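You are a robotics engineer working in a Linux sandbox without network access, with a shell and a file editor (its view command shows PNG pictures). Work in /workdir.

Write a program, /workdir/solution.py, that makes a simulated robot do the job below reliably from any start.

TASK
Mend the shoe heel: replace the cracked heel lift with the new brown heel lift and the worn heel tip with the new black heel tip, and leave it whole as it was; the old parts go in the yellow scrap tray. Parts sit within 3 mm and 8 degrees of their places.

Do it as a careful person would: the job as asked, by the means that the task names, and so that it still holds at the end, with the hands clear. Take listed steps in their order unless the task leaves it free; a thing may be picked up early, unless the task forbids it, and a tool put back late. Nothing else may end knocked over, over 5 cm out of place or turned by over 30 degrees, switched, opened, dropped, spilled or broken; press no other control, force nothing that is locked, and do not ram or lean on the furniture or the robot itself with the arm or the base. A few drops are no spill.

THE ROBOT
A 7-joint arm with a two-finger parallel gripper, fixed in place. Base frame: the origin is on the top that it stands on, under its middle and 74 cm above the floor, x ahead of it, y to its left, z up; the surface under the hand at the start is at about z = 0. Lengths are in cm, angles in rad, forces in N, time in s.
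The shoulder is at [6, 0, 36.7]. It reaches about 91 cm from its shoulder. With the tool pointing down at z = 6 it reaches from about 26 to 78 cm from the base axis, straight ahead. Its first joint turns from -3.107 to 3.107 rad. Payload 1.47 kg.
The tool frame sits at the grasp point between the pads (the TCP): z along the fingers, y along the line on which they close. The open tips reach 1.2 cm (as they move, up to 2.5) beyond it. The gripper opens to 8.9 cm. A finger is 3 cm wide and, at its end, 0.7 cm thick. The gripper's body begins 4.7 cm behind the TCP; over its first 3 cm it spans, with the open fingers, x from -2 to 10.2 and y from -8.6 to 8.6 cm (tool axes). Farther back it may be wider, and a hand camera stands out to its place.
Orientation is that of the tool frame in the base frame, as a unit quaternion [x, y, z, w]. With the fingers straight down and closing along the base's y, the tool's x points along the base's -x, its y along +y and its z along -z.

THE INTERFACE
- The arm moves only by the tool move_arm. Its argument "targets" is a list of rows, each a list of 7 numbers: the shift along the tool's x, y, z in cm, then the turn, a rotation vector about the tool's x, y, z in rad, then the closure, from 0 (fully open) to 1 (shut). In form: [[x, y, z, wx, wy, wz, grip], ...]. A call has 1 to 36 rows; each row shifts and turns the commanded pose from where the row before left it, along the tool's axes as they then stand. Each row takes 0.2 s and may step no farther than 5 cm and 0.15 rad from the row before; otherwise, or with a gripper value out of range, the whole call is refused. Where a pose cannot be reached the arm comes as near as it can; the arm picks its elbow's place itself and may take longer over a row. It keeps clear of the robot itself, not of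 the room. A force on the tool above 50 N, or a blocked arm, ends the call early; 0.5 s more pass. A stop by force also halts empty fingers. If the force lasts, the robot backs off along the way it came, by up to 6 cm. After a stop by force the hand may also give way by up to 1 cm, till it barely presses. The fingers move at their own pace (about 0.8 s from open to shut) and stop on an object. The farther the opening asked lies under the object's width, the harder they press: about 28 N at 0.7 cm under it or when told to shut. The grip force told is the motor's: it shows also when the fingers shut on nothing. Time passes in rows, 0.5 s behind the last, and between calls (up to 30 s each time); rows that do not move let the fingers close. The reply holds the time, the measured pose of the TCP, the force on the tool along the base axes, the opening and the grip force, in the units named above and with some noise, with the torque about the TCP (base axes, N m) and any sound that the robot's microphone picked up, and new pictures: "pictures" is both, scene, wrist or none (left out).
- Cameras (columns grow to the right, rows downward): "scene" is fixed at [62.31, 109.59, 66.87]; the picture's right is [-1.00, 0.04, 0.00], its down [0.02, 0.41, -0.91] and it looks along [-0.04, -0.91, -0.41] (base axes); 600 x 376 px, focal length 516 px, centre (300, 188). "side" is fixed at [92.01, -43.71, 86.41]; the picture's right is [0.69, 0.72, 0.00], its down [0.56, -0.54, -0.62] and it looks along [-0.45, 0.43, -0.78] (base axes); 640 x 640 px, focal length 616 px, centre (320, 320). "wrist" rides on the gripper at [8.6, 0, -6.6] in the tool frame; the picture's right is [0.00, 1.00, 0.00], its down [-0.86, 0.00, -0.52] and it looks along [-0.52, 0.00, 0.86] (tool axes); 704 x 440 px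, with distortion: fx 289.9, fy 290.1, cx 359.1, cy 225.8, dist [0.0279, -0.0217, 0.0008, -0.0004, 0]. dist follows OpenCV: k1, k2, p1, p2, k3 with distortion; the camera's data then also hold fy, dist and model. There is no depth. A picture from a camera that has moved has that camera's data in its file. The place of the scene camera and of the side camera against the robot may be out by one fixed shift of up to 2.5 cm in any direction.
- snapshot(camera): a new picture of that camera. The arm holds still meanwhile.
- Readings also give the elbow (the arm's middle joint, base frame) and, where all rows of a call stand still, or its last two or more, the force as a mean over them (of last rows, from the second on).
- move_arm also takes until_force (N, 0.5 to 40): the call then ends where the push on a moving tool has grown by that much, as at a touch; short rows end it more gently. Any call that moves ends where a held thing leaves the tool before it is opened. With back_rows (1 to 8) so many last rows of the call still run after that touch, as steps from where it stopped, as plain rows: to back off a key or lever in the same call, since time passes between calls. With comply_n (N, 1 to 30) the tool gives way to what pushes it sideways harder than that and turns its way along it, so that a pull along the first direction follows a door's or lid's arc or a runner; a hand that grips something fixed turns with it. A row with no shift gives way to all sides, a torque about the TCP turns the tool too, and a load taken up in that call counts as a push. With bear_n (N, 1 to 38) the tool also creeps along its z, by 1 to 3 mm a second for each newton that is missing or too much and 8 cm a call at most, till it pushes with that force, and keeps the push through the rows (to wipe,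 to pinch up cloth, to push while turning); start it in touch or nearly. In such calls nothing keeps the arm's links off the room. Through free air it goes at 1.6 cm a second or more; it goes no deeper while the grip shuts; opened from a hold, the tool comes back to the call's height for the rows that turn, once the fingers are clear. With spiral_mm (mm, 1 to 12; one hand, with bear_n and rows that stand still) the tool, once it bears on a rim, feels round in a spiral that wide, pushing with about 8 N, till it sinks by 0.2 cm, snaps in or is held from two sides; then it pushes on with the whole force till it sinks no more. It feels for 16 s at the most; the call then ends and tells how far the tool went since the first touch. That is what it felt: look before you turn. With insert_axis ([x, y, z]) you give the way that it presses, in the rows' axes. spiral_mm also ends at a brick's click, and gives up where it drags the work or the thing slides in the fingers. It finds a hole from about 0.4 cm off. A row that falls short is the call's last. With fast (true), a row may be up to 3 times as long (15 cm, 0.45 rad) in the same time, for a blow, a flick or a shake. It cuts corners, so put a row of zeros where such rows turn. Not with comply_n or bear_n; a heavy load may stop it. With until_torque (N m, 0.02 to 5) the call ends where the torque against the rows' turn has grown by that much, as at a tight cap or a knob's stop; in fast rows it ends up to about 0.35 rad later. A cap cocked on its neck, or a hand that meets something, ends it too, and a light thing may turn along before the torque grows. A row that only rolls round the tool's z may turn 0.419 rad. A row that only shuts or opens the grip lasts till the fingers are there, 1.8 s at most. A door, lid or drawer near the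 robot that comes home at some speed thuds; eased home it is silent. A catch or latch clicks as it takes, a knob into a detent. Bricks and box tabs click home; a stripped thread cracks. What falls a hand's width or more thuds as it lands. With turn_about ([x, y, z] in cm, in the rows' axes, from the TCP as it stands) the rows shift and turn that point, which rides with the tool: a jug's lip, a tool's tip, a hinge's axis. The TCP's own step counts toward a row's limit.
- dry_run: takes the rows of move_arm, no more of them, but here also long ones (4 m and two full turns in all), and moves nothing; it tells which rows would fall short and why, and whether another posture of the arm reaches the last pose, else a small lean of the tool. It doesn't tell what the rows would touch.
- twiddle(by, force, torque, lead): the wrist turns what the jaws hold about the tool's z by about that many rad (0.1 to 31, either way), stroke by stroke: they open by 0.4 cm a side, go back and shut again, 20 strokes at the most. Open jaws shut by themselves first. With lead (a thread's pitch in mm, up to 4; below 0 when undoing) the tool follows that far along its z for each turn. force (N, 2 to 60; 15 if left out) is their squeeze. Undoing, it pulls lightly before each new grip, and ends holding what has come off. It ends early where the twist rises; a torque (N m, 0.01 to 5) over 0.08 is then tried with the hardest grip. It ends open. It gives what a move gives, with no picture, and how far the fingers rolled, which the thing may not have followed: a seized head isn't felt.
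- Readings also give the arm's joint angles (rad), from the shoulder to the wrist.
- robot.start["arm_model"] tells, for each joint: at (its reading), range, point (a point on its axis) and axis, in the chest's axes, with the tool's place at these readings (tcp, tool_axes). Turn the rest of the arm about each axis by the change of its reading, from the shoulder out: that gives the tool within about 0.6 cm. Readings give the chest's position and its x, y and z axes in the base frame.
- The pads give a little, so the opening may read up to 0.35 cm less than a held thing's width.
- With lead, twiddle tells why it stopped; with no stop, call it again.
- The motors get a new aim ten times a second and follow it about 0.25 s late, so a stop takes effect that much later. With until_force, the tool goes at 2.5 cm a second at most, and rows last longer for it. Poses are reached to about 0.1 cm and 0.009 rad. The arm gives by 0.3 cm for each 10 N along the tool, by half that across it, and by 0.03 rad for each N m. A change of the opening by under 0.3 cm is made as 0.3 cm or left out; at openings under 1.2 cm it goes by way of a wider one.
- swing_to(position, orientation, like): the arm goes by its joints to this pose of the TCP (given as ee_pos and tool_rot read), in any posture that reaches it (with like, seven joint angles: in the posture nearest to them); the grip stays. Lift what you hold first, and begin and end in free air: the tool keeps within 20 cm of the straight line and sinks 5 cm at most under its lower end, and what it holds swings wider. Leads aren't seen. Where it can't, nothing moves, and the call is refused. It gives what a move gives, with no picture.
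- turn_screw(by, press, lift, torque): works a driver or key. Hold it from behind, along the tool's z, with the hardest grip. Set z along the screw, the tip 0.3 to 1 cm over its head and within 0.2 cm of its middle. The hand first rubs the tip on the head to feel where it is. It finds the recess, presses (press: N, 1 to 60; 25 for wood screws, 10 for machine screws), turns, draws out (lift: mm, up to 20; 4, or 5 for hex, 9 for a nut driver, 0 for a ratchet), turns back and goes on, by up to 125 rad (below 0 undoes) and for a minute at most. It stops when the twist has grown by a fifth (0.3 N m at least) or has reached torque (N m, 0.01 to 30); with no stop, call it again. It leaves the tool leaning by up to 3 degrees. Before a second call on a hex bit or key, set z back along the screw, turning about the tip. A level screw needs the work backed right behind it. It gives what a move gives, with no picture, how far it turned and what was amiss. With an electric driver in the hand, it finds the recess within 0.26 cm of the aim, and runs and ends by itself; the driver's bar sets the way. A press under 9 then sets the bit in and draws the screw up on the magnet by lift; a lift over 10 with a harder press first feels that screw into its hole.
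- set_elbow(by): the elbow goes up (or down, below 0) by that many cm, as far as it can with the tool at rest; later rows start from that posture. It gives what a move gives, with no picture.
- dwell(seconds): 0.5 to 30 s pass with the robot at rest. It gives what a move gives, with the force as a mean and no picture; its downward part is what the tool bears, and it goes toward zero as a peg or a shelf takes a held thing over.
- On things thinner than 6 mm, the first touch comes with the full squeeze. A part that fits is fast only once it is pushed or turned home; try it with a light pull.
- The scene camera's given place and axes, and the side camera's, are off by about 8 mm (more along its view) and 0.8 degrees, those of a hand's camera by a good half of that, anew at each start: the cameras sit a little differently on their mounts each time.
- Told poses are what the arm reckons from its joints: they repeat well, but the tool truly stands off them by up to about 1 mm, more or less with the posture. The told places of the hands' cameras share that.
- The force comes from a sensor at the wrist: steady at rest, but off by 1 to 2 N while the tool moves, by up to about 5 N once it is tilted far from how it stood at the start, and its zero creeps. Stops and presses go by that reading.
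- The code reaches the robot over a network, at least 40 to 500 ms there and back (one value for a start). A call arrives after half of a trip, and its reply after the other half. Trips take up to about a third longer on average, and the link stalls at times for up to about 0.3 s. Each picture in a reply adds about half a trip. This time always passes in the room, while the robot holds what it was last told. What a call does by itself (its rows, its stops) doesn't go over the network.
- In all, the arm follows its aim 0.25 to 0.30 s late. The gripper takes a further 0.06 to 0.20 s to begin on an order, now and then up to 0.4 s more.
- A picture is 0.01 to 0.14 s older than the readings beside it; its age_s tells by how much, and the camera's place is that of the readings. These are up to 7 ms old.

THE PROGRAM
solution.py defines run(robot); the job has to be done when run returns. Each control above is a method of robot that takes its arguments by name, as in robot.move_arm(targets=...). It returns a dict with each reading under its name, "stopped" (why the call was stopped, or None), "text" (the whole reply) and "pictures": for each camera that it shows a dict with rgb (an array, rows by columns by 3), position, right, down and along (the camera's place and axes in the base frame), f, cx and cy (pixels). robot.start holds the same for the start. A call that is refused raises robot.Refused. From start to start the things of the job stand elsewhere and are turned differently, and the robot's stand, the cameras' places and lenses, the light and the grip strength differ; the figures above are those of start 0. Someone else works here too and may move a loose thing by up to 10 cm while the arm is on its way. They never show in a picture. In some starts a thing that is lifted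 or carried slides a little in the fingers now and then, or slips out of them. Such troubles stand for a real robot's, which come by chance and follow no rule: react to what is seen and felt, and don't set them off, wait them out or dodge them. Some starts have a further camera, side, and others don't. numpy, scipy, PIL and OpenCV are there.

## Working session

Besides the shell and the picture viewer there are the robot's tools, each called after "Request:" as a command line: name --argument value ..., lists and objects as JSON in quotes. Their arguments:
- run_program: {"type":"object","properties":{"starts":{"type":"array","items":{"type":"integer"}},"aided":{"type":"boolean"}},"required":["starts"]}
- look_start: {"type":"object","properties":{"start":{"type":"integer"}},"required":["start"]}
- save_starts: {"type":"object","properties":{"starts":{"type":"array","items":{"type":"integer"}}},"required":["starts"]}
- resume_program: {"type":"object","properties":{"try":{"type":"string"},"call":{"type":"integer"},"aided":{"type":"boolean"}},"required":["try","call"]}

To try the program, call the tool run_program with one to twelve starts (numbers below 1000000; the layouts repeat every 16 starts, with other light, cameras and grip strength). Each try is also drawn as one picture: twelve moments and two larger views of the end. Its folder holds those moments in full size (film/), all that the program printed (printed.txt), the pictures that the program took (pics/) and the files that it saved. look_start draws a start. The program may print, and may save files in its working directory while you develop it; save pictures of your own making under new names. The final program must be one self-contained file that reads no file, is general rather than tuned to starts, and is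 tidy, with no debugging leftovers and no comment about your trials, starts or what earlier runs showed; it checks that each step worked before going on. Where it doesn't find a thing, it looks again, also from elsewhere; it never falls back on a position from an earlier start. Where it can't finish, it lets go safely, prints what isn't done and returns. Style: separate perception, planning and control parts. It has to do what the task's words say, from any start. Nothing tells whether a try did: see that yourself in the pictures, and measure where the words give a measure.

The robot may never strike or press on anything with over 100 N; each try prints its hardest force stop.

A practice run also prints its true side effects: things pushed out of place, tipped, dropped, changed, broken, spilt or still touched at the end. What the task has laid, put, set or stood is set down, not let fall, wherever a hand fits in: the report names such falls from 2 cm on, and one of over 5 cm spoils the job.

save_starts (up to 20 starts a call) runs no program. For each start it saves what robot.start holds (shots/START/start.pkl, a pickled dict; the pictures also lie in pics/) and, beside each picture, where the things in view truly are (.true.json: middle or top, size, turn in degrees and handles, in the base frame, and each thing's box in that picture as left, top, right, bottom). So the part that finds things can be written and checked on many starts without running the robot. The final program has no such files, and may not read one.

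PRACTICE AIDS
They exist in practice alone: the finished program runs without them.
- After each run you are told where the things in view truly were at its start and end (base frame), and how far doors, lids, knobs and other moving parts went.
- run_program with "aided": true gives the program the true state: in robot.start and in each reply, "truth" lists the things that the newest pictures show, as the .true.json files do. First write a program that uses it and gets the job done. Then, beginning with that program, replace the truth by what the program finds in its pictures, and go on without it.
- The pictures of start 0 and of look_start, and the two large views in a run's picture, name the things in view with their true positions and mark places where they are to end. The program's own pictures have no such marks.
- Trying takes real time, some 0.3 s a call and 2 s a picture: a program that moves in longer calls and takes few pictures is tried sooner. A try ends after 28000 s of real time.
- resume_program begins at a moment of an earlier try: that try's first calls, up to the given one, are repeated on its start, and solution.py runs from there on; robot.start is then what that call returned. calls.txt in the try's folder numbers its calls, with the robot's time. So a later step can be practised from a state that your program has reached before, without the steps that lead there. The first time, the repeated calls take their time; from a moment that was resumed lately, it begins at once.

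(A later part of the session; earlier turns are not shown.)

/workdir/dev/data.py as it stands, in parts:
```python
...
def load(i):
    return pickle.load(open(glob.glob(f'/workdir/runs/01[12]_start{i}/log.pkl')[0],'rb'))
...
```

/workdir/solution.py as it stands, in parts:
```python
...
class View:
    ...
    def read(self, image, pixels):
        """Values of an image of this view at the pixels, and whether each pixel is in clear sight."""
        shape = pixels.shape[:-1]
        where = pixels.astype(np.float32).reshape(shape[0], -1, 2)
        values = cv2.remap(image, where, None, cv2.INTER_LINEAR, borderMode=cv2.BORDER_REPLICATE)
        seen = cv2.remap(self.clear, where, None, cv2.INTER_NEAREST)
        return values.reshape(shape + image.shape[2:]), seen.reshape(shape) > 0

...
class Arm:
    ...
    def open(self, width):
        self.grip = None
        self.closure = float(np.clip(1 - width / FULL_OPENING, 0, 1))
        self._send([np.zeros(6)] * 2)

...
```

Request:
run_program --starts '[69,55,66,67,68,70,73,74,75,77,78,85]' --aided true

```text
start 69: the program ran to its end; ended at 511 s after 219 calls; force stops 0; side effects: none; picture: runs/022_start69/film.png
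truly, at the start (base frame, cm): beige heel lift middle [64.3, -4.9, 10.1], turned 135.0 degrees; brown heel lift middle [59.8, 10.3, 0.5], turned -12.0 degrees; cream heel lift middle [64.3, -4.9, 11.9], turned 135.0 degrees; black heel tip middle [68.6, 1.9, 0.5], turned 6.0 degrees; cracked heel lift middle [64.3, -4.9, 11.0], turned 135.0 degrees; worn heel tip middle [64.3, -4.9, 12.8], turned 135.0 degrees; heel scrap top [50.6, -2.4, 0.4], turned 139.0 degrees; leaflet middle [38.9, -32.2, 13.3], turned 118.0 degrees
truly, at the end (base frame, cm): beige heel lift middle [64.3, -4.9, 10.1], turned 133.0 degrees; brown heel lift middle [64.3, -4.9, 11.0], turned 133.0 degrees; cream heel lift middle [64.3, -4.8, 11.9], turned 135.0 degrees; black heel tip middle [64.3, -4.9, 12.8], turned 137.0 degrees; cracked heel lift middle [48.6, -5.1, 0.9], turned 35.0 degrees; worn heel tip middle [53.3, 0.5, 0.9], turned 20.0 degrees; heel scrap top [50.6, -2.4, 0.4], turned 139.0 degrees; yellow scrap tray middle [50.6, -2.4, 1.3], turned 139.0 degrees; leaflet middle [38.9, -32.2, 13.3], turned 118.0 degrees
The heel is mended.
calls 219 time 511.3

start 55: the program ran to its end; ended at 454 s after 212 calls; force stops 0; side effects: none; picture: runs/022_start55/film.png
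truly, at the start (base frame, cm): beige heel lift middle [46.6, -36.7, 10.1], turned 135.0 degrees; brown heel lift middle [56.8, -35.3, 0.5], turned -81.0 degrees; cream heel lift middle [46.6, -36.7, 11.9], turned 135.0 degrees; black heel tip middle [30.3, -20.4, 0.5], turned 107.0 degrees; cracked heel lift middle [46.6, -36.7, 11.0], turned 135.0 degrees; worn heel tip middle [46.6, -36.7, 12.8], turned 135.0 degrees; heel scrap top [35.1, -36.1, 0.4], turned 152.0 degrees
truly, at the end (base frame, cm): beige heel lift middle [46.7, -36.7, 10.1], turned 135.0 degrees; brown heel lift middle [46.7, -36.7, 11.0], turned 136.0 degrees; cream heel lift middle [46.6, -36.8, 11.9], turned 135.0 degrees; black heel tip middle [46.6, -36.7, 12.8], turned 136.0 degrees; cracked heel lift middle [33.8, -39.0, 0.9], turned 47.0 degrees; worn heel tip middle [38.0, -32.6, 0.9], turned 17.0 degrees; heel scrap top [35.1, -36.2, 0.4], turned 152.0 degrees; yellow scrap tray middle [35.1, -36.2, 1.3], turned 152.0 degrees; leaflet middle [24.8, -64.7, 13.3], turned 120.0 degrees
The heel is mended.
calls 212 time 453.9

start 66: the program ran to its end; ended at 541 s after 215 calls; force stops 0; side effects: none; picture: runs/022_start66/film.png
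truly, at the start (base frame, cm): beige heel lift middle [67.8, -1.3, 10.1], turned 135.0 degrees; brown heel lift middle [64.7, -15.0, 0.5], turned -101.0 degrees; cream heel lift middle [67.8, -1.3, 11.9], turned 135.0 degrees; black heel tip middle [56.0, 20.8, 0.5], turned -16.0 degrees; cracked heel lift middle [67.8, -1.3, 11.0], turned 135.0 degrees; worn heel tip middle [67.8, -1.4, 12.8], turned 135.0 degrees; heel scrap top [58.7, 1.7, 0.4], turned 134.0 degrees; yellow scrap tray middle [58.7, 1.7, 1.3], turned 134.0 degrees
truly, at the end (base frame, cm): beige heel lift middle [67.8, -1.3, 10.1], turned 135.0 degrees; brown heel lift middle [67.9, -1.4, 11.0], turned 135.0 degrees; cream heel lift middle [67.9, -1.4, 11.9], turned 135.0 degrees; black heel tip middle [67.8, -1.4, 12.8], turned 135.0 degrees; cracked heel lift middle [61.8, 4.0, 0.9], turned -46.0 degrees; worn heel tip middle [56.7, -0.9, 0.9], turned 29.0 degrees; heel scrap top [58.8, 1.7, 0.4], turned 134.0 degrees; yellow scrap tray middle [58.8, 1.7, 1.3], turned 134.0 degrees; leaflet middle [53.3, -33.4, 13.3], turned 137.0 degrees
The heel is mended.
calls 215 time 541.1

start 67: the program ran to its end; ended at 522 s after 212 calls; force stops 0; side effects: none; picture: runs/022_start67/film.png
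truly, at the start (base frame, cm): beige heel lift middle [64.3, -4.9, 10.1], turned 135.0 degrees; brown heel lift middle [58.3, -11.6, 0.5], turned 93.0 degrees; cream heel lift middle [64.3, -4.9, 11.9], turned 135.0 degrees; black heel tip middle [57.7, 12.2, 0.5], turned 74.0 degrees; cracked heel lift middle [64.3, -4.9, 11.0], turned 135.0 degrees; worn heel tip middle [64.3, -4.9, 12.8], turned 135.0 degrees; heel scrap top [48.7, -0.2, 0.4], turned 126.0 degrees; yellow scrap tray middle [48.7, -0.2, 1.3], turned 126.0 degrees
truly, at the end (base frame, cm): beige heel lift middle [64.3, -4.9, 10.1], turned 135.0 degrees; brown heel lift middle [64.3, -4.9, 11.0], turned 135.0 degrees; cream heel lift middle [64.3, -4.9, 11.9], turned 135.0 degrees; black heel tip middle [64.3, -4.9, 12.8], turned 135.0 degrees; cracked heel lift middle [46.1, -2.3, 0.9], turned 21.0 degrees; worn heel tip middle [52.1, 2.0, 0.9], turned -9.0 degrees; heel scrap top [48.7, -0.2, 0.4], turned 126.0 degrees; yellow scrap tray middle [48.7, -0.2, 1.3], turned 126.0 degrees; leaflet middle [46.5, -38.5, 13.3], turned 144.0 degrees
The heel is mended.
calls 212 time 521.8

start 68: the program ran to its end; ended at 447 s after 198 calls; force stops 0; side effects: none; picture: runs/022_start68/film.png
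truly, at the start (base frame, cm): beige heel lift middle [67.8, -1.3, 10.1], turned 135.0 degrees; brown heel lift middle [61.6, 13.3, 0.5], turned 98.0 degrees; cream heel lift middle [67.8, -1.3, 11.9], turned 135.0 degrees; black heel tip middle [52.3, 23.2, 0.5], turned 94.0 degrees; cracked heel lift middle [67.8, -1.3, 11.0], turned 135.0 degrees; worn heel tip middle [67.8, -1.4, 12.8], turned 135.0 degrees; heel scrap top [51.0, 1.0, 0.4], turned 119.0 degrees; leaflet middle [42.4, -24.5, 13.3], turned 127.0 degrees; yellow scrap tray middle [51.0, 1.0, 1.3], turned 119.0 degrees
truly, at the end (base frame, cm): beige heel lift middle [67.8, -1.4, 10.1], turned 135.0 degrees; brown heel lift middle [67.9, -1.4, 11.0], turned 135.0 degrees; cream heel lift middle [67.9, -1.4, 11.9], turned 135.0 degrees; black heel tip middle [67.8, -1.4, 12.8], turned 135.0 degrees; cracked heel lift middle [48.0, -1.4, 0.9], turned -135.0 degrees; worn heel tip middle [54.5, 2.5, 0.9], turned -15.0 degrees; heel scrap top [51.0, 1.0, 0.4], turned 119.0 degrees; yellow scrap tray middle [51.0, 1.0, 1.3], turned 119.0 degrees; leaflet middle [42.4, -24.5, 13.3], turned 127.0 degrees
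The heel is mended.
calls 198 time 447.1

start 70: the program ran to its end; ended at 436 s after 209 calls; force stops 0; side effects: none; picture: runs/022_start70/film.png
truly, at the start (base frame, cm): beige heel lift middle [57.2, -12.0, 10.1], turned 135.0 degrees; brown heel lift middle [61.0, -3.0, 0.5], turned 153.0 degrees; cream heel lift middle [57.2, -12.0, 11.9], turned 135.0 degrees; black heel tip middle [51.1, 7.1, 0.5], turned -13.0 degrees; cracked heel lift middle [57.2, -12.0, 11.0], turned 135.0 degrees; worn heel tip middle [57.2, -12.0, 12.8], turned 135.0 degrees; heel scrap top [39.7, -6.0, 0.4], turned 150.0 degrees; yellow scrap tray middle [39.7, -6.0, 1.3], turned 150.0 degrees
truly, at the end (base frame, cm): beige heel lift middle [57.2, -12.0, 10.1], turned 135.0 degrees; brown heel lift middle [57.3, -12.0, 11.0], turned 135.0 degrees; cream heel lift middle [57.2, -11.9, 11.9], turned 135.0 degrees; black heel tip middle [57.2, -12.0, 12.8], turned 134.0 degrees; cracked heel lift middle [41.6, -3.2, 0.9], turned -105.0 degrees; worn heel tip middle [38.0, -9.4, 0.9], turned -75.0 degrees; heel scrap top [39.7, -6.0, 0.4], turned 150.0 degrees; yellow scrap tray middle [39.7, -6.0, 1.3], turned 150.0 degrees; leaflet middle [30.4, -41.4, 13.3], turned 119.0 degrees
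The heel is mended.
calls 209 time 435.9

start 73: the program ran to its end; ended at 452 s after 205 calls; force stops 0; side effects: none; picture: runs/022_start73/film.png
truly, at the start (base frame, cm): beige heel lift middle [57.2, -12.0, 10.1], turned 135.0 degrees; brown heel lift middle [57.1, -1.1, 0.5], turned 165.0 degrees; cream heel lift middle [57.2, -12.0, 11.9], turned 135.0 degrees; black heel tip middle [45.3, 10.8, 0.5], turned -1.0 degrees; cracked heel lift middle [57.2, -12.0, 11.0], turned 135.0 degrees; worn heel tip middle [57.2, -12.0, 12.8], turned 135.0 degrees; heel scrap top [41.2, -8.6, 0.4], turned 147.0 degrees
truly, at the end (base frame, cm): beige heel lift middle [57.2, -12.0, 10.1], turned 135.0 degrees; brown heel lift middle [57.3, -12.0, 11.0], turned 135.0 degrees; cream heel lift middle [57.2, -11.9, 11.9], turned 136.0 degrees; black heel tip middle [57.2, -12.0, 12.8], turned 136.0 degrees; cracked heel lift middle [39.7, -11.7, 0.9], turned 41.0 degrees; worn heel tip middle [43.4, -5.8, 0.9], turned 12.0 degrees; heel scrap top [41.2, -8.6, 0.4], turned 147.0 degrees; yellow scrap tray middle [41.2, -8.6, 1.3], turned 147.0 degrees; leaflet middle [35.6, -38.2, 13.3], turned 141.0 degrees
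The heel is mended.
calls 205 time 452.1

start 74: the program ran to its end; ended at 371 s after 179 calls; force stops 0; side effects: none; picture: runs/022_start74/film.png
truly, at the start (base frame, cm): beige heel lift middle [53.7, -8.4, 10.1], turned 135.0 degrees; brown heel lift middle [53.4, 2.6, 0.5], turned 29.0 degrees; cream heel lift middle [53.7, -8.4, 11.9], turned 135.0 degrees; black heel tip middle [40.7, 13.0, 0.5], turned 1.0 degrees; cracked heel lift middle [53.7, -8.4, 11.0], turned 135.0 degrees; worn heel tip middle [53.7, -8.4, 12.8], turned 135.0 degrees; heel scrap top [37.1, -5.7, 0.4], turned 109.0 degrees; leaflet middle [29.8, -36.4, 13.3], turned 150.0 degrees
truly, at the end (base frame, cm): beige heel lift middle [53.7, -8.4, 10.1], turned 135.0 degrees; brown heel lift middle [53.8, -8.4, 11.0], turned 135.0 degrees; cream heel lift middle [53.7, -8.4, 11.9], turned 135.0 degrees; black heel tip middle [53.7, -8.4, 12.8], turned 135.0 degrees; cracked heel lift middle [34.1, -6.7, 0.9], turned 20.0 degrees; worn heel tip middle [41.3, -4.1, 0.9], turned 20.0 degrees; heel scrap top [37.1, -5.7, 0.4], turned 109.0 degrees; yellow scrap tray middle [37.1, -5.7, 1.3], turned 109.0 degrees; leaflet middle [29.8, -36.4, 13.3], turned 150.0 degrees
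The heel is mended.
calls 179 time 370.9

start 75: the program ran to its end; ended at 497 s after 212 calls; force stops 0; side effects: none; picture: runs/022_start75/film.png
truly, at the start (base frame, cm): beige heel lift middle [67.8, -1.3, 10.1], turned 135.0 degrees; brown heel lift middle [66.5, 11.7, 0.5], turned 52.0 degrees; cream heel lift middle [67.8, -1.3, 11.9], turned 135.0 degrees; black heel tip middle [44.5, 17.0, 0.5], turned 27.0 degrees; cracked heel lift middle [67.8, -1.3, 11.0], turned 135.0 degrees; worn heel tip middle [67.8, -1.4, 12.8], turned 135.0 degrees; heel scrap top [47.6, 3.1, 0.4], turned 135.0 degrees
truly, at the end (base frame, cm): beige heel lift middle [67.8, -1.3, 10.1], turned 136.0 degrees; brown heel lift middle [67.9, -1.4, 11.0], turned 134.0 degrees; cream heel lift middle [67.9, -1.3, 11.9], turned 134.0 degrees; black heel tip middle [67.8, -1.4, 12.8], turned 135.0 degrees; cracked heel lift middle [45.7, 0.7, 0.9], turned 30.0 degrees; worn heel tip middle [50.7, 5.6, 0.9], turned 30.0 degrees; heel scrap top [47.6, 3.1, 0.4], turned 135.0 degrees; yellow scrap tray middle [47.6, 3.1, 1.3], turned 135.0 degrees; leaflet middle [55.1, -32.4, 13.3], turned 141.0 degrees
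The heel is mended.
calls 212 time 497.3

start 77: the program ran to its end; ended at 452 s after 206 calls; force stops 0; side effects: none; picture: runs/022_start77/film.png
truly, at the start (base frame, cm): beige heel lift middle [64.3, -4.9, 10.1], turned 135.0 degrees; brown heel lift middle [40.7, 7.1, 0.5], turned 109.0 degrees; cream heel lift middle [64.3, -4.9, 11.9], turned 135.0 degrees; black heel tip middle [60.5, 4.4, 0.5], turned 115.0 degrees; cracked heel lift middle [64.3, -4.9, 11.0], turned 135.0 degrees; worn heel tip middle [64.3, -4.9, 12.8], turned 135.0 degrees; heel scrap top [49.4, -7.2, 0.4], turned 119.0 degrees; yellow scrap tray middle [49.4, -7.2, 1.3], turned 119.0 degrees; leaflet middle [40.7, -36.0, 13.3], turned 151.0 degrees
truly, at the end (base frame, cm): beige heel lift middle [64.3, -4.9, 10.1], turned 135.0 degrees; brown heel lift middle [64.4, -4.9, 11.0], turned 134.0 degrees; cream heel lift middle [64.3, -4.9, 11.9], turned 135.0 degrees; black heel tip middle [64.3, -4.9, 12.8], turned 135.0 degrees; cracked heel lift middle [46.6, -8.9, 0.9], turned 14.0 degrees; worn heel tip middle [52.9, -5.4, 0.9], turned 13.0 degrees; heel scrap top [49.4, -7.2, 0.4], turned 119.0 degrees; yellow scrap tray middle [49.4, -7.2, 1.3], turned 119.0 degrees; leaflet middle [40.7, -36.0, 13.3], turned 151.0 degrees
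The heel is mended.
calls 206 time 451.4

start 78: the program ran to its end; ended at 470 s after 214 calls; force stops 0; side effects: none; picture: runs/022_start78/film.png
truly, at the start (base frame, cm): beige heel lift middle [67.8, -1.3, 10.1], turned 135.0 degrees; brown heel lift middle [77.8, 3.5, 0.5], turned -120.0 degrees; cream heel lift middle [67.8, -1.3, 11.9], turned 135.0 degrees; black heel tip middle [45.5, 19.7, 0.5], turned 69.0 degrees; cracked heel lift middle [67.8, -1.3, 11.0], turned 135.0 degrees; worn heel tip middle [67.8, -1.4, 12.8], turned 135.0 degrees; heel scrap top [56.5, -0.8, 0.4], turned 172.0 degrees
truly, at the end (base frame, cm): beige heel lift middle [67.9, -1.3, 10.1], turned 135.0 degrees; brown heel lift middle [67.8, -1.4, 11.0], turned 134.0 degrees; cream heel lift middle [67.8, -1.3, 11.9], turned 135.0 degrees; black heel tip middle [67.8, -1.4, 12.8], turned 136.0 degrees; cracked heel lift middle [57.4, 2.7, 0.9], turned -84.0 degrees; worn heel tip middle [56.3, -4.4, 0.9], turned -54.0 degrees; heel scrap top [56.5, -0.8, 0.4], turned 172.0 degrees; yellow scrap tray middle [56.5, -0.8, 1.3], turned 172.0 degrees; leaflet middle [41.3, -23.3, 13.3], turned 123.0 degrees
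The heel is mended.
calls 214 time 469.7

start 85: the program ran to its end; ended at 480 s after 209 calls; force stops 0; side effects: none; picture: runs/022_start85/film.png
truly, at the start (base frame, cm): beige heel lift middle [64.3, -4.9, 10.1], turned 135.0 degrees; brown heel lift middle [59.8, 10.3, 0.5], turned -12.0 degrees; cream heel lift middle [64.3, -4.9, 11.9], turned 135.0 degrees; black heel tip middle [68.6, 1.9, 0.5], turned 6.0 degrees; cracked heel lift middle [64.3, -4.9, 11.0], turned 135.0 degrees; worn heel tip middle [64.3, -4.9, 12.8], turned 135.0 degrees; heel scrap top [50.6, -2.4, 0.4], turned 139.0 degrees; yellow scrap tray middle [50.6, -2.4, 1.3], turned 139.0 degrees
truly, at the end (base frame, cm): beige heel lift middle [64.3, -4.9, 10.1], turned 135.0 degrees; brown heel lift middle [64.4, -4.9, 11.0], turned 135.0 degrees; cream heel lift middle [64.3, -4.8, 11.9], turned 135.0 degrees; black heel tip middle [64.3, -4.9, 12.8], turned 135.0 degrees; cracked heel lift middle [48.5, -5.0, 0.9], turned 35.0 degrees; worn heel tip middle [53.9, 0.4, 0.9], turned 20.0 degrees; heel scrap top [50.6, -2.4, 0.4], turned 139.0 degrees; yellow scrap tray middle [50.6, -2.4, 1.3], turned 139.0 degrees; leaflet middle [38.9, -32.2, 13.3], turned 118.0 degrees
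The heel is mended.
calls 209 time 479.6
```

```bash
cd /workdir; cp solution.py dev/keep022.py; cat > dev/seats.py <<'E'
import sys,glob,re,pickle,numpy as np
for path in sorted(glob.glob('/workdir/runs/'+sys.argv[1])):
    L=open(path+'/notes.txt').read().split('\n'); out=[]; hs=[]
    for l in L:
        t=l.split('] ',1)[-1].strip()
        if t.startswith('seat  '): out.append('| '+t.split()[1]); hs=[]
        if t.startswith('touch_down ->'):
            hs.append(float(t.split()[-1]))
            if len(hs)%2==0: out.append(f'{hs[-2]-hs[-1]:.2f}')
        if t.startswith('feel_round'): z=float(re.search(r'tcp \[(.*?)\]',t).group(1).split(',')[2]); out.append(f'spiral{t.split()[2][0]}{hs[-2]-z:.2f}')
        if t.startswith('touch ->'): out.append('t'+t.split()[-1])
        if 'raised' in t or t.endswith('-> False') and not t.startswith('lower') or t.startswith(('unwind','drag ')): out.append('<'+' '.join(t.split()[:3])[:28]+'>')
    st,calls=pickle.load(open(path+'/calls.pkl','rb'))
    snd=[w for n,k,r in calls for l in r.get('text','').splitlines() if l.startswith('heard') for w in ('pop','snap','thud','crack') if w in l]
    F=max(np.linalg.norm(r['wrist_force']) for n,k,r in calls if 'wrist_force' in r)
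    oor=sum('out of reach' in r.get('text','') for n,k,r in calls)
    print(path[-3:].strip('t'),' '.join(out),'|',''.join(w[0] for w in snd),f'F{F:.0f}','OOR%d'%oor if oor else '')
E
python dev/seats.py '022*'
```

```text
55 t13.23 | brown 2.29 <unwind -> None> | cream -0.01 spiralT1.44 | black 0.13 spiralT0.33 t13.39 t13.27 | ps F27 
66 t13.18 <pinch -> False> | brown 2.32 | cream 1.35 | black 0.34 t13.31 t13.18 | ps F21 
67 t13.22 | brown 0.23 spiralT2.37 | cream 0.10 spiralT1.38 | black 0.03 spiralT0.34 t13.32 t13.21 | ps F31 
68 <unwind -> None> t13.24 | brown 2.27 | cream 0.16 spiralT1.39 <pinch -> False> | black 0.35 t13.35 t13.23 | ps F28 
69 t13.21 | brown 2.30 | cream 0.24 spiralF1.51 1.40 | black 0.23 t13.34 t13.21 | ps F27 
70 t13.16 <pinch -> False> | brown 2.29 | cream 1.42 | black 0.36 t13.27 t13.15 | ps F22 
73 t13.22 | brown 2.29 | cream 1.41 | black 0.32 t13.33 t13.21 | ps F27 
74 t13.20 | brown 2.27 | cream 1.38 | black 0.34 t13.32 t13.20 | ps F18 
75 t13.20 | brown 2.28 | cream 1.42 | black 0.36 t13.34 t13.21 | ps F26 
77 t13.21 | brown 2.30 | cream 1.35 | black 0.35 t13.33 t13.20 | ps F30 
78 t13.26 <pinch -> False> | brown 2.29 | cream 1.39 | black 0.35 t13.37 t13.26 | ps F30 
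85 t13.35 | brown 2.28 | cream 1.40 | black 0.33 t13.47 t13.34 | ps F28 
```

View /workdir/runs/022_start69/film.png

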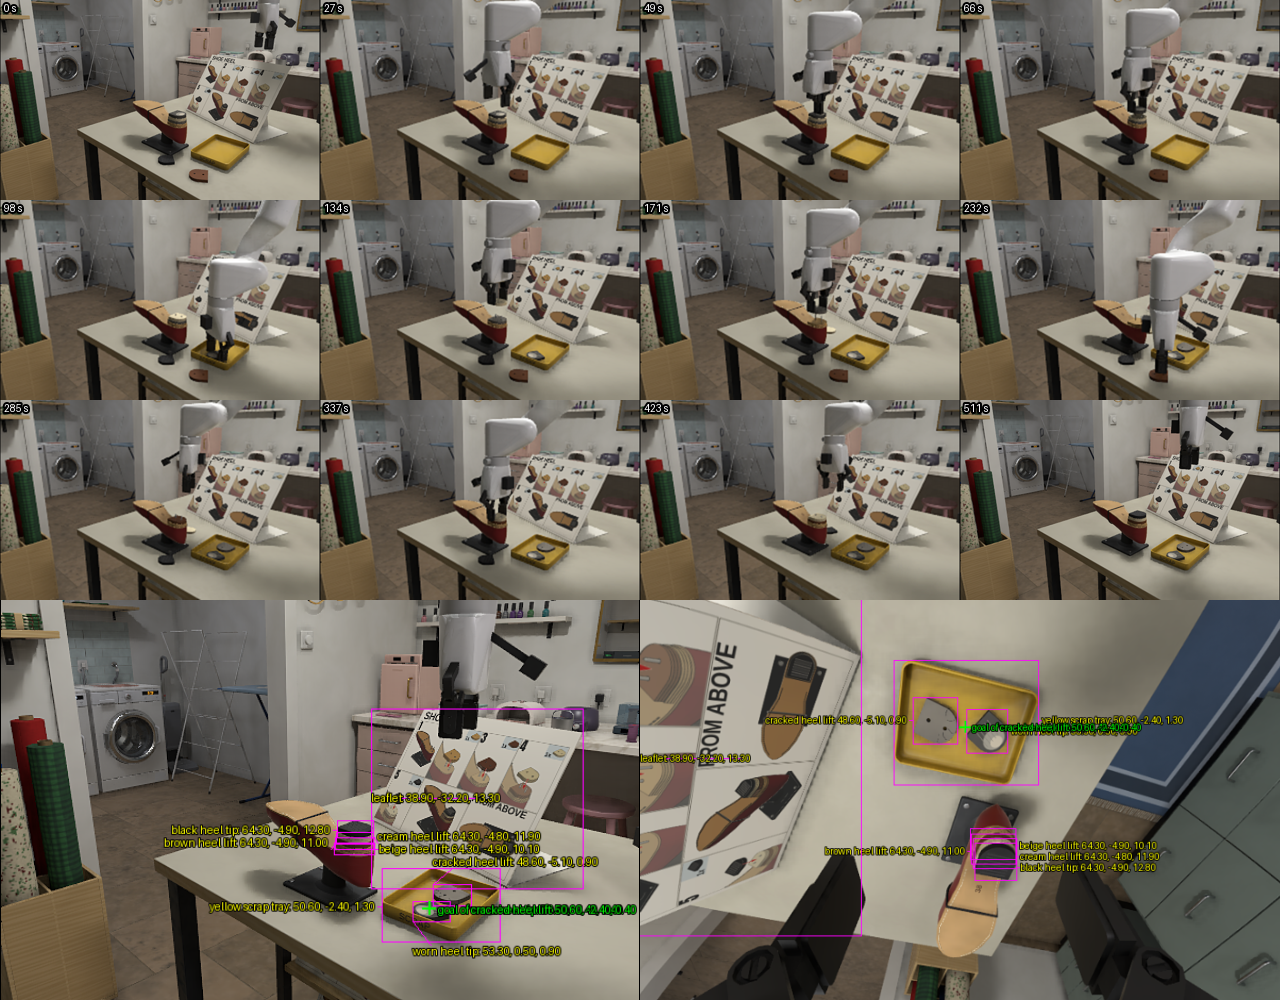

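```bash
cd /workdir; ls; wc -l src/*.py; cat dev/build.sh; cat src/p1_base.py src/p2_see.py
```

```text
dev
pics
runs
shots
solution.py
src
start0
view
  150 src/p1_base.py
  180 src/p2_see.py
  290 src/p3_fit.py
   76 src/p4_room.py
  275 src/p5_plan.py
  184 src/p6_arm.py
  408 src/p7_job.py
 1563 total
#!/bin/bash
cd /workdir; cat src/p*.py > solution.py; [ "$1" = final ] || cat dev/dbg.py >> solution.py; python -c "import ast;ast.parse(open('solution.py').read())"
"""Mend a shoe heel: renew its cracked lift and its worn tip, and scrap the old parts.

The heel is a stack on two pins. The worn tip, the sound cream lift and the cracked lift come
off in turn; the brown lift, the cream lift and the black tip go on, and the tip is pressed home.

Sections: shapes, perception, planning, control, and the job that ties them together.
Lengths are in cm, angles in rad and forces in N. A pose on a level surface is [x, y, yaw].
"""
from contextlib import suppress
from dataclasses import dataclass
from itertools import combinations, product

import cv2
import numpy as np
from scipy.optimize import least_squares
from scipy.spatial import cKDTree
from scipy.spatial.transform import Rotation

# ==================================================================================================
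# Shapes
# ==================================================================================================

UP = np.array([0.0, 0.0, 1.0])
SHOULDER = np.array([6.0, 0.0, 36.7])
FULL_OPENING = 8.9

THICKNESS = 0.9                 # of every lift and tip
HOLE_PLACES = (-1.3, 1.1)       # along a lift, from its middle
HOLE_RADIUS = 0.27
HEEL_TOP = 13.2                 # of the whole heel, over the table
PIN_COVER = 0.4                 # the pins end this far under the top of the whole heel
TRAY_HALF = np.array([6.5, 8.5])
TRAY_FLOOR = 0.4
TRAY_RIM = 2.5

# The upturned shoe, with x from the heel's middle towards its back: x, half width, top, underside.
SHOE = np.array([(-22.2, 0.1, 12.4, 11.0), (-21.0, 1.3, 12.5, 10.5), (-19.0, 2.7, 12.7, 9.8),
                 (-16.0, 3.8, 12.9, 9.0), (-13.0, 4.15, 12.9, 8.2), (-10.0, 3.9, 12.6, 7.5),
                 (-7.0, 3.2, 11.3, 6.0), (-4.0, 2.9, 10.2, 4.5), (0.0, 2.9, 9.6, 3.2),
                 (1.5, 2.5, 9.6, 3.2), (2.9, 0.3, 9.6, 3.2)])
STRAP_X = -10.2
PLATE = (-13.0, 1.0, 4.75, 0.6)  # the foot of the shoe's stand: x from, x to, half width, height


class Stuck(Exception):
    """The job cannot go on."""


def wrap(angle):
    return (angle + np.pi) % (2 * np.pi) - np.pi


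def heading(yaw):
    return np.array([np.cos(yaw), np.sin(yaw), 0.0])


def bearing(point):
    """Direction of a point as seen from the shoulder."""
    return np.arctan2(point[1] - SHOULDER[1], point[0] - SHOULDER[0])


def about_z(yaw):
    c, s = np.cos(yaw), np.sin(yaw)
    return np.array([[c, -s, 0.0], [s, c, 0.0], [0.0, 0.0, 1.0]])


def tool_axes(yaw, lean=0.0):
    """Fingers down with the camera towards yaw; a positive lean swings the fingers that way."""
    down = about_z(yaw) @ np.diag([1.0, -1.0, -1.0])
    return down @ Rotation.from_rotvec([0.0, lean, 0.0]).as_matrix()


def at_height(pose, z):
    return np.array([pose[0], pose[1], z])


def place(points, pose):
    """Points given in the axes of a level pose, in the base frame."""
    return np.asarray(points, float) @ about_z(pose[2]).T + at_height(pose, 0.0)


def unplace(points, pose):
    return (np.asarray(points, float) - at_height(pose, 0.0)) @ about_z(pose[2])


def level_grid(centre, half, step, z):
    """A square of level points; rows run along y and columns along x."""
    ticks = np.arange(-round(half / step), round(half / step) + 1) * step
    x, y = np.meshgrid(centre[0] + ticks, centre[1] + ticks)
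    return np.stack([x, y, np.full_like(x, z)], axis=-1)


def finger_reach(opening):
    """How far the fingertips stand beyond the TCP."""
    return float(np.interp(opening, (0.0, 1.5, 2.7, 4.4, 4.9, 5.8, 7.1, 8.9),
                           (2.46, 2.53, 2.52, 2.39, 2.35, 2.18, 1.87, 1.26)))


def shoe_profile(x):
    """Half width, top and underside of the shoe at x."""
    return [np.interp(x, SHOE[:, 0], SHOE[:, k], left=0.0, right=0.0) for k in (1, 2, 3)]


def on_plate(point, heel):
    x, y, _ = unplace(at_height(point, 0.0), heel)
    return PLATE[0] < x < PLATE[1] and abs(y) < PLATE[2]


def in_tray(point, tray):
    return bool(np.all(np.abs(unplace(at_height(point, 0.0), tray)[:2]) < TRAY_HALF - 1.2))


def floor_under(point, heel, tray):
    """Height of the surface that a loose part at this point lies on."""
    return TRAY_FLOOR if in_tray(point, tray) else PLATE[3] if on_plate(point, heel) else 0.0


def apart(a, b):
    """Level distance between two points."""
    return float(np.hypot(a[0] - b[0], a[1] - b[1]))


class Part:
    """A D-shaped lift or tip. Its x axis points to the round end; `level` is its place in the heel,
    counted down from the tip."""

    def __init__(self, name, length, width, level, dark=True):
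        self.name, self.length, self.width, self.level, self.dark = name, length, width, level, dark
        self.has_holes = level > 0
        radius = width / 2
        hub = length / 2 - radius
        corner = 0.955 * radius
        turn = np.linspace(-np.pi / 2, np.pi / 2, 25)
        along = np.linspace(-length / 2 + 0.25, hub - 0.3, 8)
        side = np.interp(along, (-length / 2, hub), (corner, radius))
        across = np.linspace(-corner + 0.25, corner - 0.25, 15)
        taper = np.arctan2(radius - corner, hub + length / 2)
        x = np.r_[hub + radius * np.cos(turn), along, along, np.full(15, -length / 2)]
        y = np.r_[radius * np.sin(turn), side, -side, across]
        self.outline = np.c_[x, y, np.zeros_like(x)]
        self.facing = np.r_[turn, np.full(8, np.pi / 2 + taper), np.full(8, -np.pi / 2 - taper),
                            np.full(15, np.pi)]


WORN = Part("worn heel tip", 4.8, 4.65, 0)
BLACK = Part("black heel tip", 4.8, 4.65, 0)
CREAM = Part("cream heel lift", 5.0, 4.84, 1, dark=False)
CRACKED = Part("cracked heel lift", 5.2, 5.0, 2, dark=False)
BROWN = Part("brown heel lift", 5.2, 5.0, 2)


# ==================================================================================================
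# Perception
# ==================================================================================================

class View:
    """A picture and its camera. `mount` corrects the camera's told place (shift, then turn, in its
    own axes); all views of the hand camera share one such array."""

    def __init__(self, picture, mount=None):
        self.rgb = np.asarray(picture["rgb"])
        self.mount = np.zeros(6) if mount is None else mount
        self.told_origin = np.array(picture["position"], float)
        self.told_axes = np.column_stack([picture["right"], picture["down"], picture["along"]])
        self.focal = np.array([picture["f"], picture.get("fy", picture["f"])], float)
        self.centre = np.array([picture["cx"], picture["cy"]], float)
        self.distortion = np.array(picture.get("dist", np.zeros(5)), float)
        self.smooth = cv2.GaussianBlur(self.rgb.astype(np.float32), (0, 0), 0.8)
        self.log = np.log(self.smooth + 4.0)
        red, green, blue = np.moveaxis(self.log, -1, 0)
        self.colour = np.stack([(red + green + blue) / 3, red - green, green - blue], axis=-1)
        self.clear = np.zeros(self.rgb.shape[:2], np.uint8)
        self.clear[2:-2, 2:-2] = 1

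    def camera(self, mount=None):
        mount = self.mount if mount is None else mount
        return (self.told_origin + self.told_axes @ mount[:3],
                self.told_axes @ Rotation.from_rotvec(mount[3:]).as_matrix())

    @property
    def origin(self):
        return self.camera()[0]

    def project(self, points, mount=None):
        origin, axes = self.camera(mount)
        local = (points - origin) @ axes
        depth = np.maximum(local[..., 2], 0.01)
        x, y = local[..., 0] / depth, local[..., 1] / depth
        k1, k2, p1, p2, k3 = self.distortion
        r2 = np.minimum(x * x + y * y, 2.6)
        radial = 1 + r2 * (k1 + r2 * (k2 + r2 * k3))
        bent = np.stack([x * radial + 2 * p1 * x * y + p2 * (r2 + 2 * x * x),
                         y * radial + 2 * p2 * x * y + p1 * (r2 + 2 * y * y)], axis=-1)
        return np.clip(bent * self.focal + self.centre, -5000, 5000)

    def rays(self, pixels):
        matrix = np.array([[self.focal[0], 0, self.centre[0]], [0, self.focal[1], self.centre[1]],
                           [0, 0, 1]])
        flat = cv2.undistortPoints(np.array(pixels, float).reshape(-1, 1, 2), matrix, self.distortion)
        rays = np.c_[flat[:, 0], np.ones(len(flat))] @ self.camera()[1].T
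        return rays / np.linalg.norm(rays, axis=1, keepdims=True)

    def read(self, image, pixels):
        """Values of an image of this view at the pixels, and whether each pixel is in clear sight."""
        shape = pixels.shape[:-1]
        where = pixels.astype(np.float32).reshape(shape[0], -1, 2)
        values = cv2.remap(image, where, None, cv2.INTER_LINEAR, borderMode=cv2.BORDER_REPLICATE)
        seen = cv2.remap(self.clear, where, None, cv2.INTER_NEAREST)
        return values.reshape(shape + image.shape[2:]), seen.reshape(shape) > 0

    def colour_at(self, points):
        """Log brightness, redness and yellowness at points of the room, and which are in sight."""
        return self.read(self.colour, self.project(points))

    def hide(self, points):
        """Marks what lies behind the convex hull of the points as out of sight."""
        hull = cv2.convexHull(np.round(self.project(points)).astype(np.int32))
        cv2.fillConvexPoly(self.clear, hull, 0)

    def hide_fingers(self, tcp, axes, opening, margin):
        reach, inner = finger_reach(opening), opening / 2
        finger = [(1.5, inner, reach), (1.5, inner + 0.75, reach), (1.5, inner + 1.35, reach - 1.0),
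                  (1.5, inner + 1.7, -2.3), (1.5, inner, -2.3)]
        link = [(1.5, inner, -1.2), (1.5, inner + 2.0, -1.8), (1.3, 8.7, -5.4), (1.5, 1.5, -5.0)]
        for corners in (np.array(finger), np.array(link)):
            grown = corners + margin * np.sign(corners - corners.mean(axis=0) * (0, 1, 1))
            for side in (1, -1):
                self.hide(np.r_[grown * (1, side, 1), grown * (-1, side, 1)] @ axes.T + tcp)


def best_match(evidence, grid, template, yaws):
    """The pose at which a template, given as weights over its own x and y, best fits a map, and the
    share of its full score that it gets there."""
    step = grid[0, 1, 0] - grid[0, 0, 0]
    patch = level_grid((0.0, 0.0), 25.0, step, 0.0)
    best = (-np.inf, None)
    for yaw in yaws:
        local = patch @ about_z(yaw)
        kernel = template(local[..., 0], local[..., 1]).astype(np.float32)
        score = cv2.filter2D(evidence, -1, kernel / np.abs(kernel).sum(), borderType=cv2.BORDER_CONSTANT)
        row, column = np.unravel_index(score.argmax(), score.shape)
        if score[row, column] > best[0]:
            best = (float(score[row, column]), np.array([*grid[row, column, :2], yaw]))
    return best[1], best[0]


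def colour_map(views, grid, likeness):
    """Mean over the views of a colour's likeness (-1 to 1) on a grid; 0 where no view sees it."""
    total, count = np.zeros(grid.shape[:2]), np.zeros(grid.shape[:2])
    for view in views:
        colour, seen = view.colour_at(grid)
        total += np.where(seen, likeness(colour), 0.0)
        count += seen
    return (total / np.maximum(count, 1)).astype(np.float32)


def ramp(value, low, high):
    return np.clip((value - low) / (high - low), 0.0, 1.0)


def tray_hints(view):
    """Places on the table where a picture shows something like the yellow tray, best first."""
    colour = view.colour - np.median(view.colour, axis=(0, 1))
    yellow = (colour[..., 2] > 0.55) & (colour[..., 1] < 0.45 * colour[..., 2]) & (colour[..., 0] > -0.9)
    _, _, stats, middles = cv2.connectedComponentsWithStats(yellow.astype(np.uint8))
    hints = []
    for pixels, middle in zip(stats[1:, cv2.CC_STAT_AREA], middles[1:]):
        ray = view.rays([middle])[0]
        if ray[2] > -0.1:
            continue
        distance = (TRAY_RIM / 2 - view.origin[2]) / ray[2]
        point = view.origin + distance * ray
        area = pixels * (distance / view.focal[0]) ** 2 / -ray[2]
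        if 40 < area < 700 and 20 < np.hypot(*point[:2]) < 85:
            hints.append((abs(np.log(area / 260)), point))
    return [point for _, point in sorted(hints, key=lambda hint: hint[0])]


def table_colour(views, centre):
    """The most common colour of the level surface round a point."""
    grid = level_grid(centre, 20.0, 0.5, 0.0)
    colours = np.concatenate([colour[seen] for colour, seen in (v.colour_at(grid) for v in views)])
    counts, red, yellow = np.histogram2d(colours[:, 1], colours[:, 2], bins=60, range=[(-0.6, 0.6)] * 2)
    row, column = np.unravel_index(counts.argmax(), counts.shape)
    near = np.hypot(colours[:, 1] - red[row] - 0.01, colours[:, 2] - yellow[column] - 0.01) < 0.04
    return np.median(colours[near], axis=0)


def find_tray(views, table, centre, radius):
    """Pose of the tray, with x along its short side, or None."""
    def likeness(colour):
        tint = colour - table
        return 2 * ramp(tint[..., 2] - 0.8 * np.abs(tint[..., 1]), 0.12, 0.24) - 1

    def template(x, y):
        outside = np.maximum(np.abs(x) - TRAY_HALF[0], np.abs(y) - TRAY_HALF[1]) - 0.3
        return np.where(outside < 0, 1.0, -1.0) * (np.abs(outside) < 2.5)

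    grid = level_grid(centre, radius + 12.0, 0.5, TRAY_RIM / 2)
    pose, _ = best_match(colour_map(views, grid, likeness), grid, template, np.radians(np.arange(0, 180, 6)))
    grid = level_grid(pose, 15.0, 0.25, TRAY_RIM / 2)
    yaws = pose[2] + np.radians(np.arange(-6, 7, 1.5))
    pose, score = best_match(colour_map(views, grid, likeness), grid, template, yaws)
    return pose if score > 0.45 else None


def find_shoe(views, table, centre, radius):
    """Rough pose of the heel, from the tan sole that lies level in front of it, or None."""
    def likeness(colour):
        tint = colour - table
        off = np.hypot((tint[..., 1] - 0.21) / 0.13, (tint[..., 2] - 0.28) / 0.17)
        return 2 * ramp(off, 1.3, 0.8) * ramp(tint[..., 0], -0.85, -0.55) - 1

    def template(x, y):
        outside = np.abs(y) - shoe_profile(x)[0]
        outside = np.maximum(outside, np.maximum(SHOE[0, 0] - x, x - SHOE[-1, 0]))
        weight = np.where(outside < 0, 1.0, -0.7 * (outside < 2.0) * (x < -6.0))
        weight[(outside < 0) & (np.abs(x - STRAP_X) < 0.4)] = -1.0
        weight[(outside < 0) & (x > -3.5)] = 0.0
        weight[np.hypot(x, y) < 2.2] = -1.0
        return weight

    height = HEEL_TOP - 0.7
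    grid = level_grid(centre, radius + 22.0, 0.6, height)
    pose, _ = best_match(colour_map(views, grid, likeness), grid, template, np.radians(np.arange(0, 360, 5)))
    grid = level_grid(pose, 27.0, 0.3, height)
    yaws = pose[2] + np.radians(np.arange(-5, 6, 1.25))
    pose, score = best_match(colour_map(views, grid, likeness), grid, template, yaws)
    return pose if score > 0.4 else None
```

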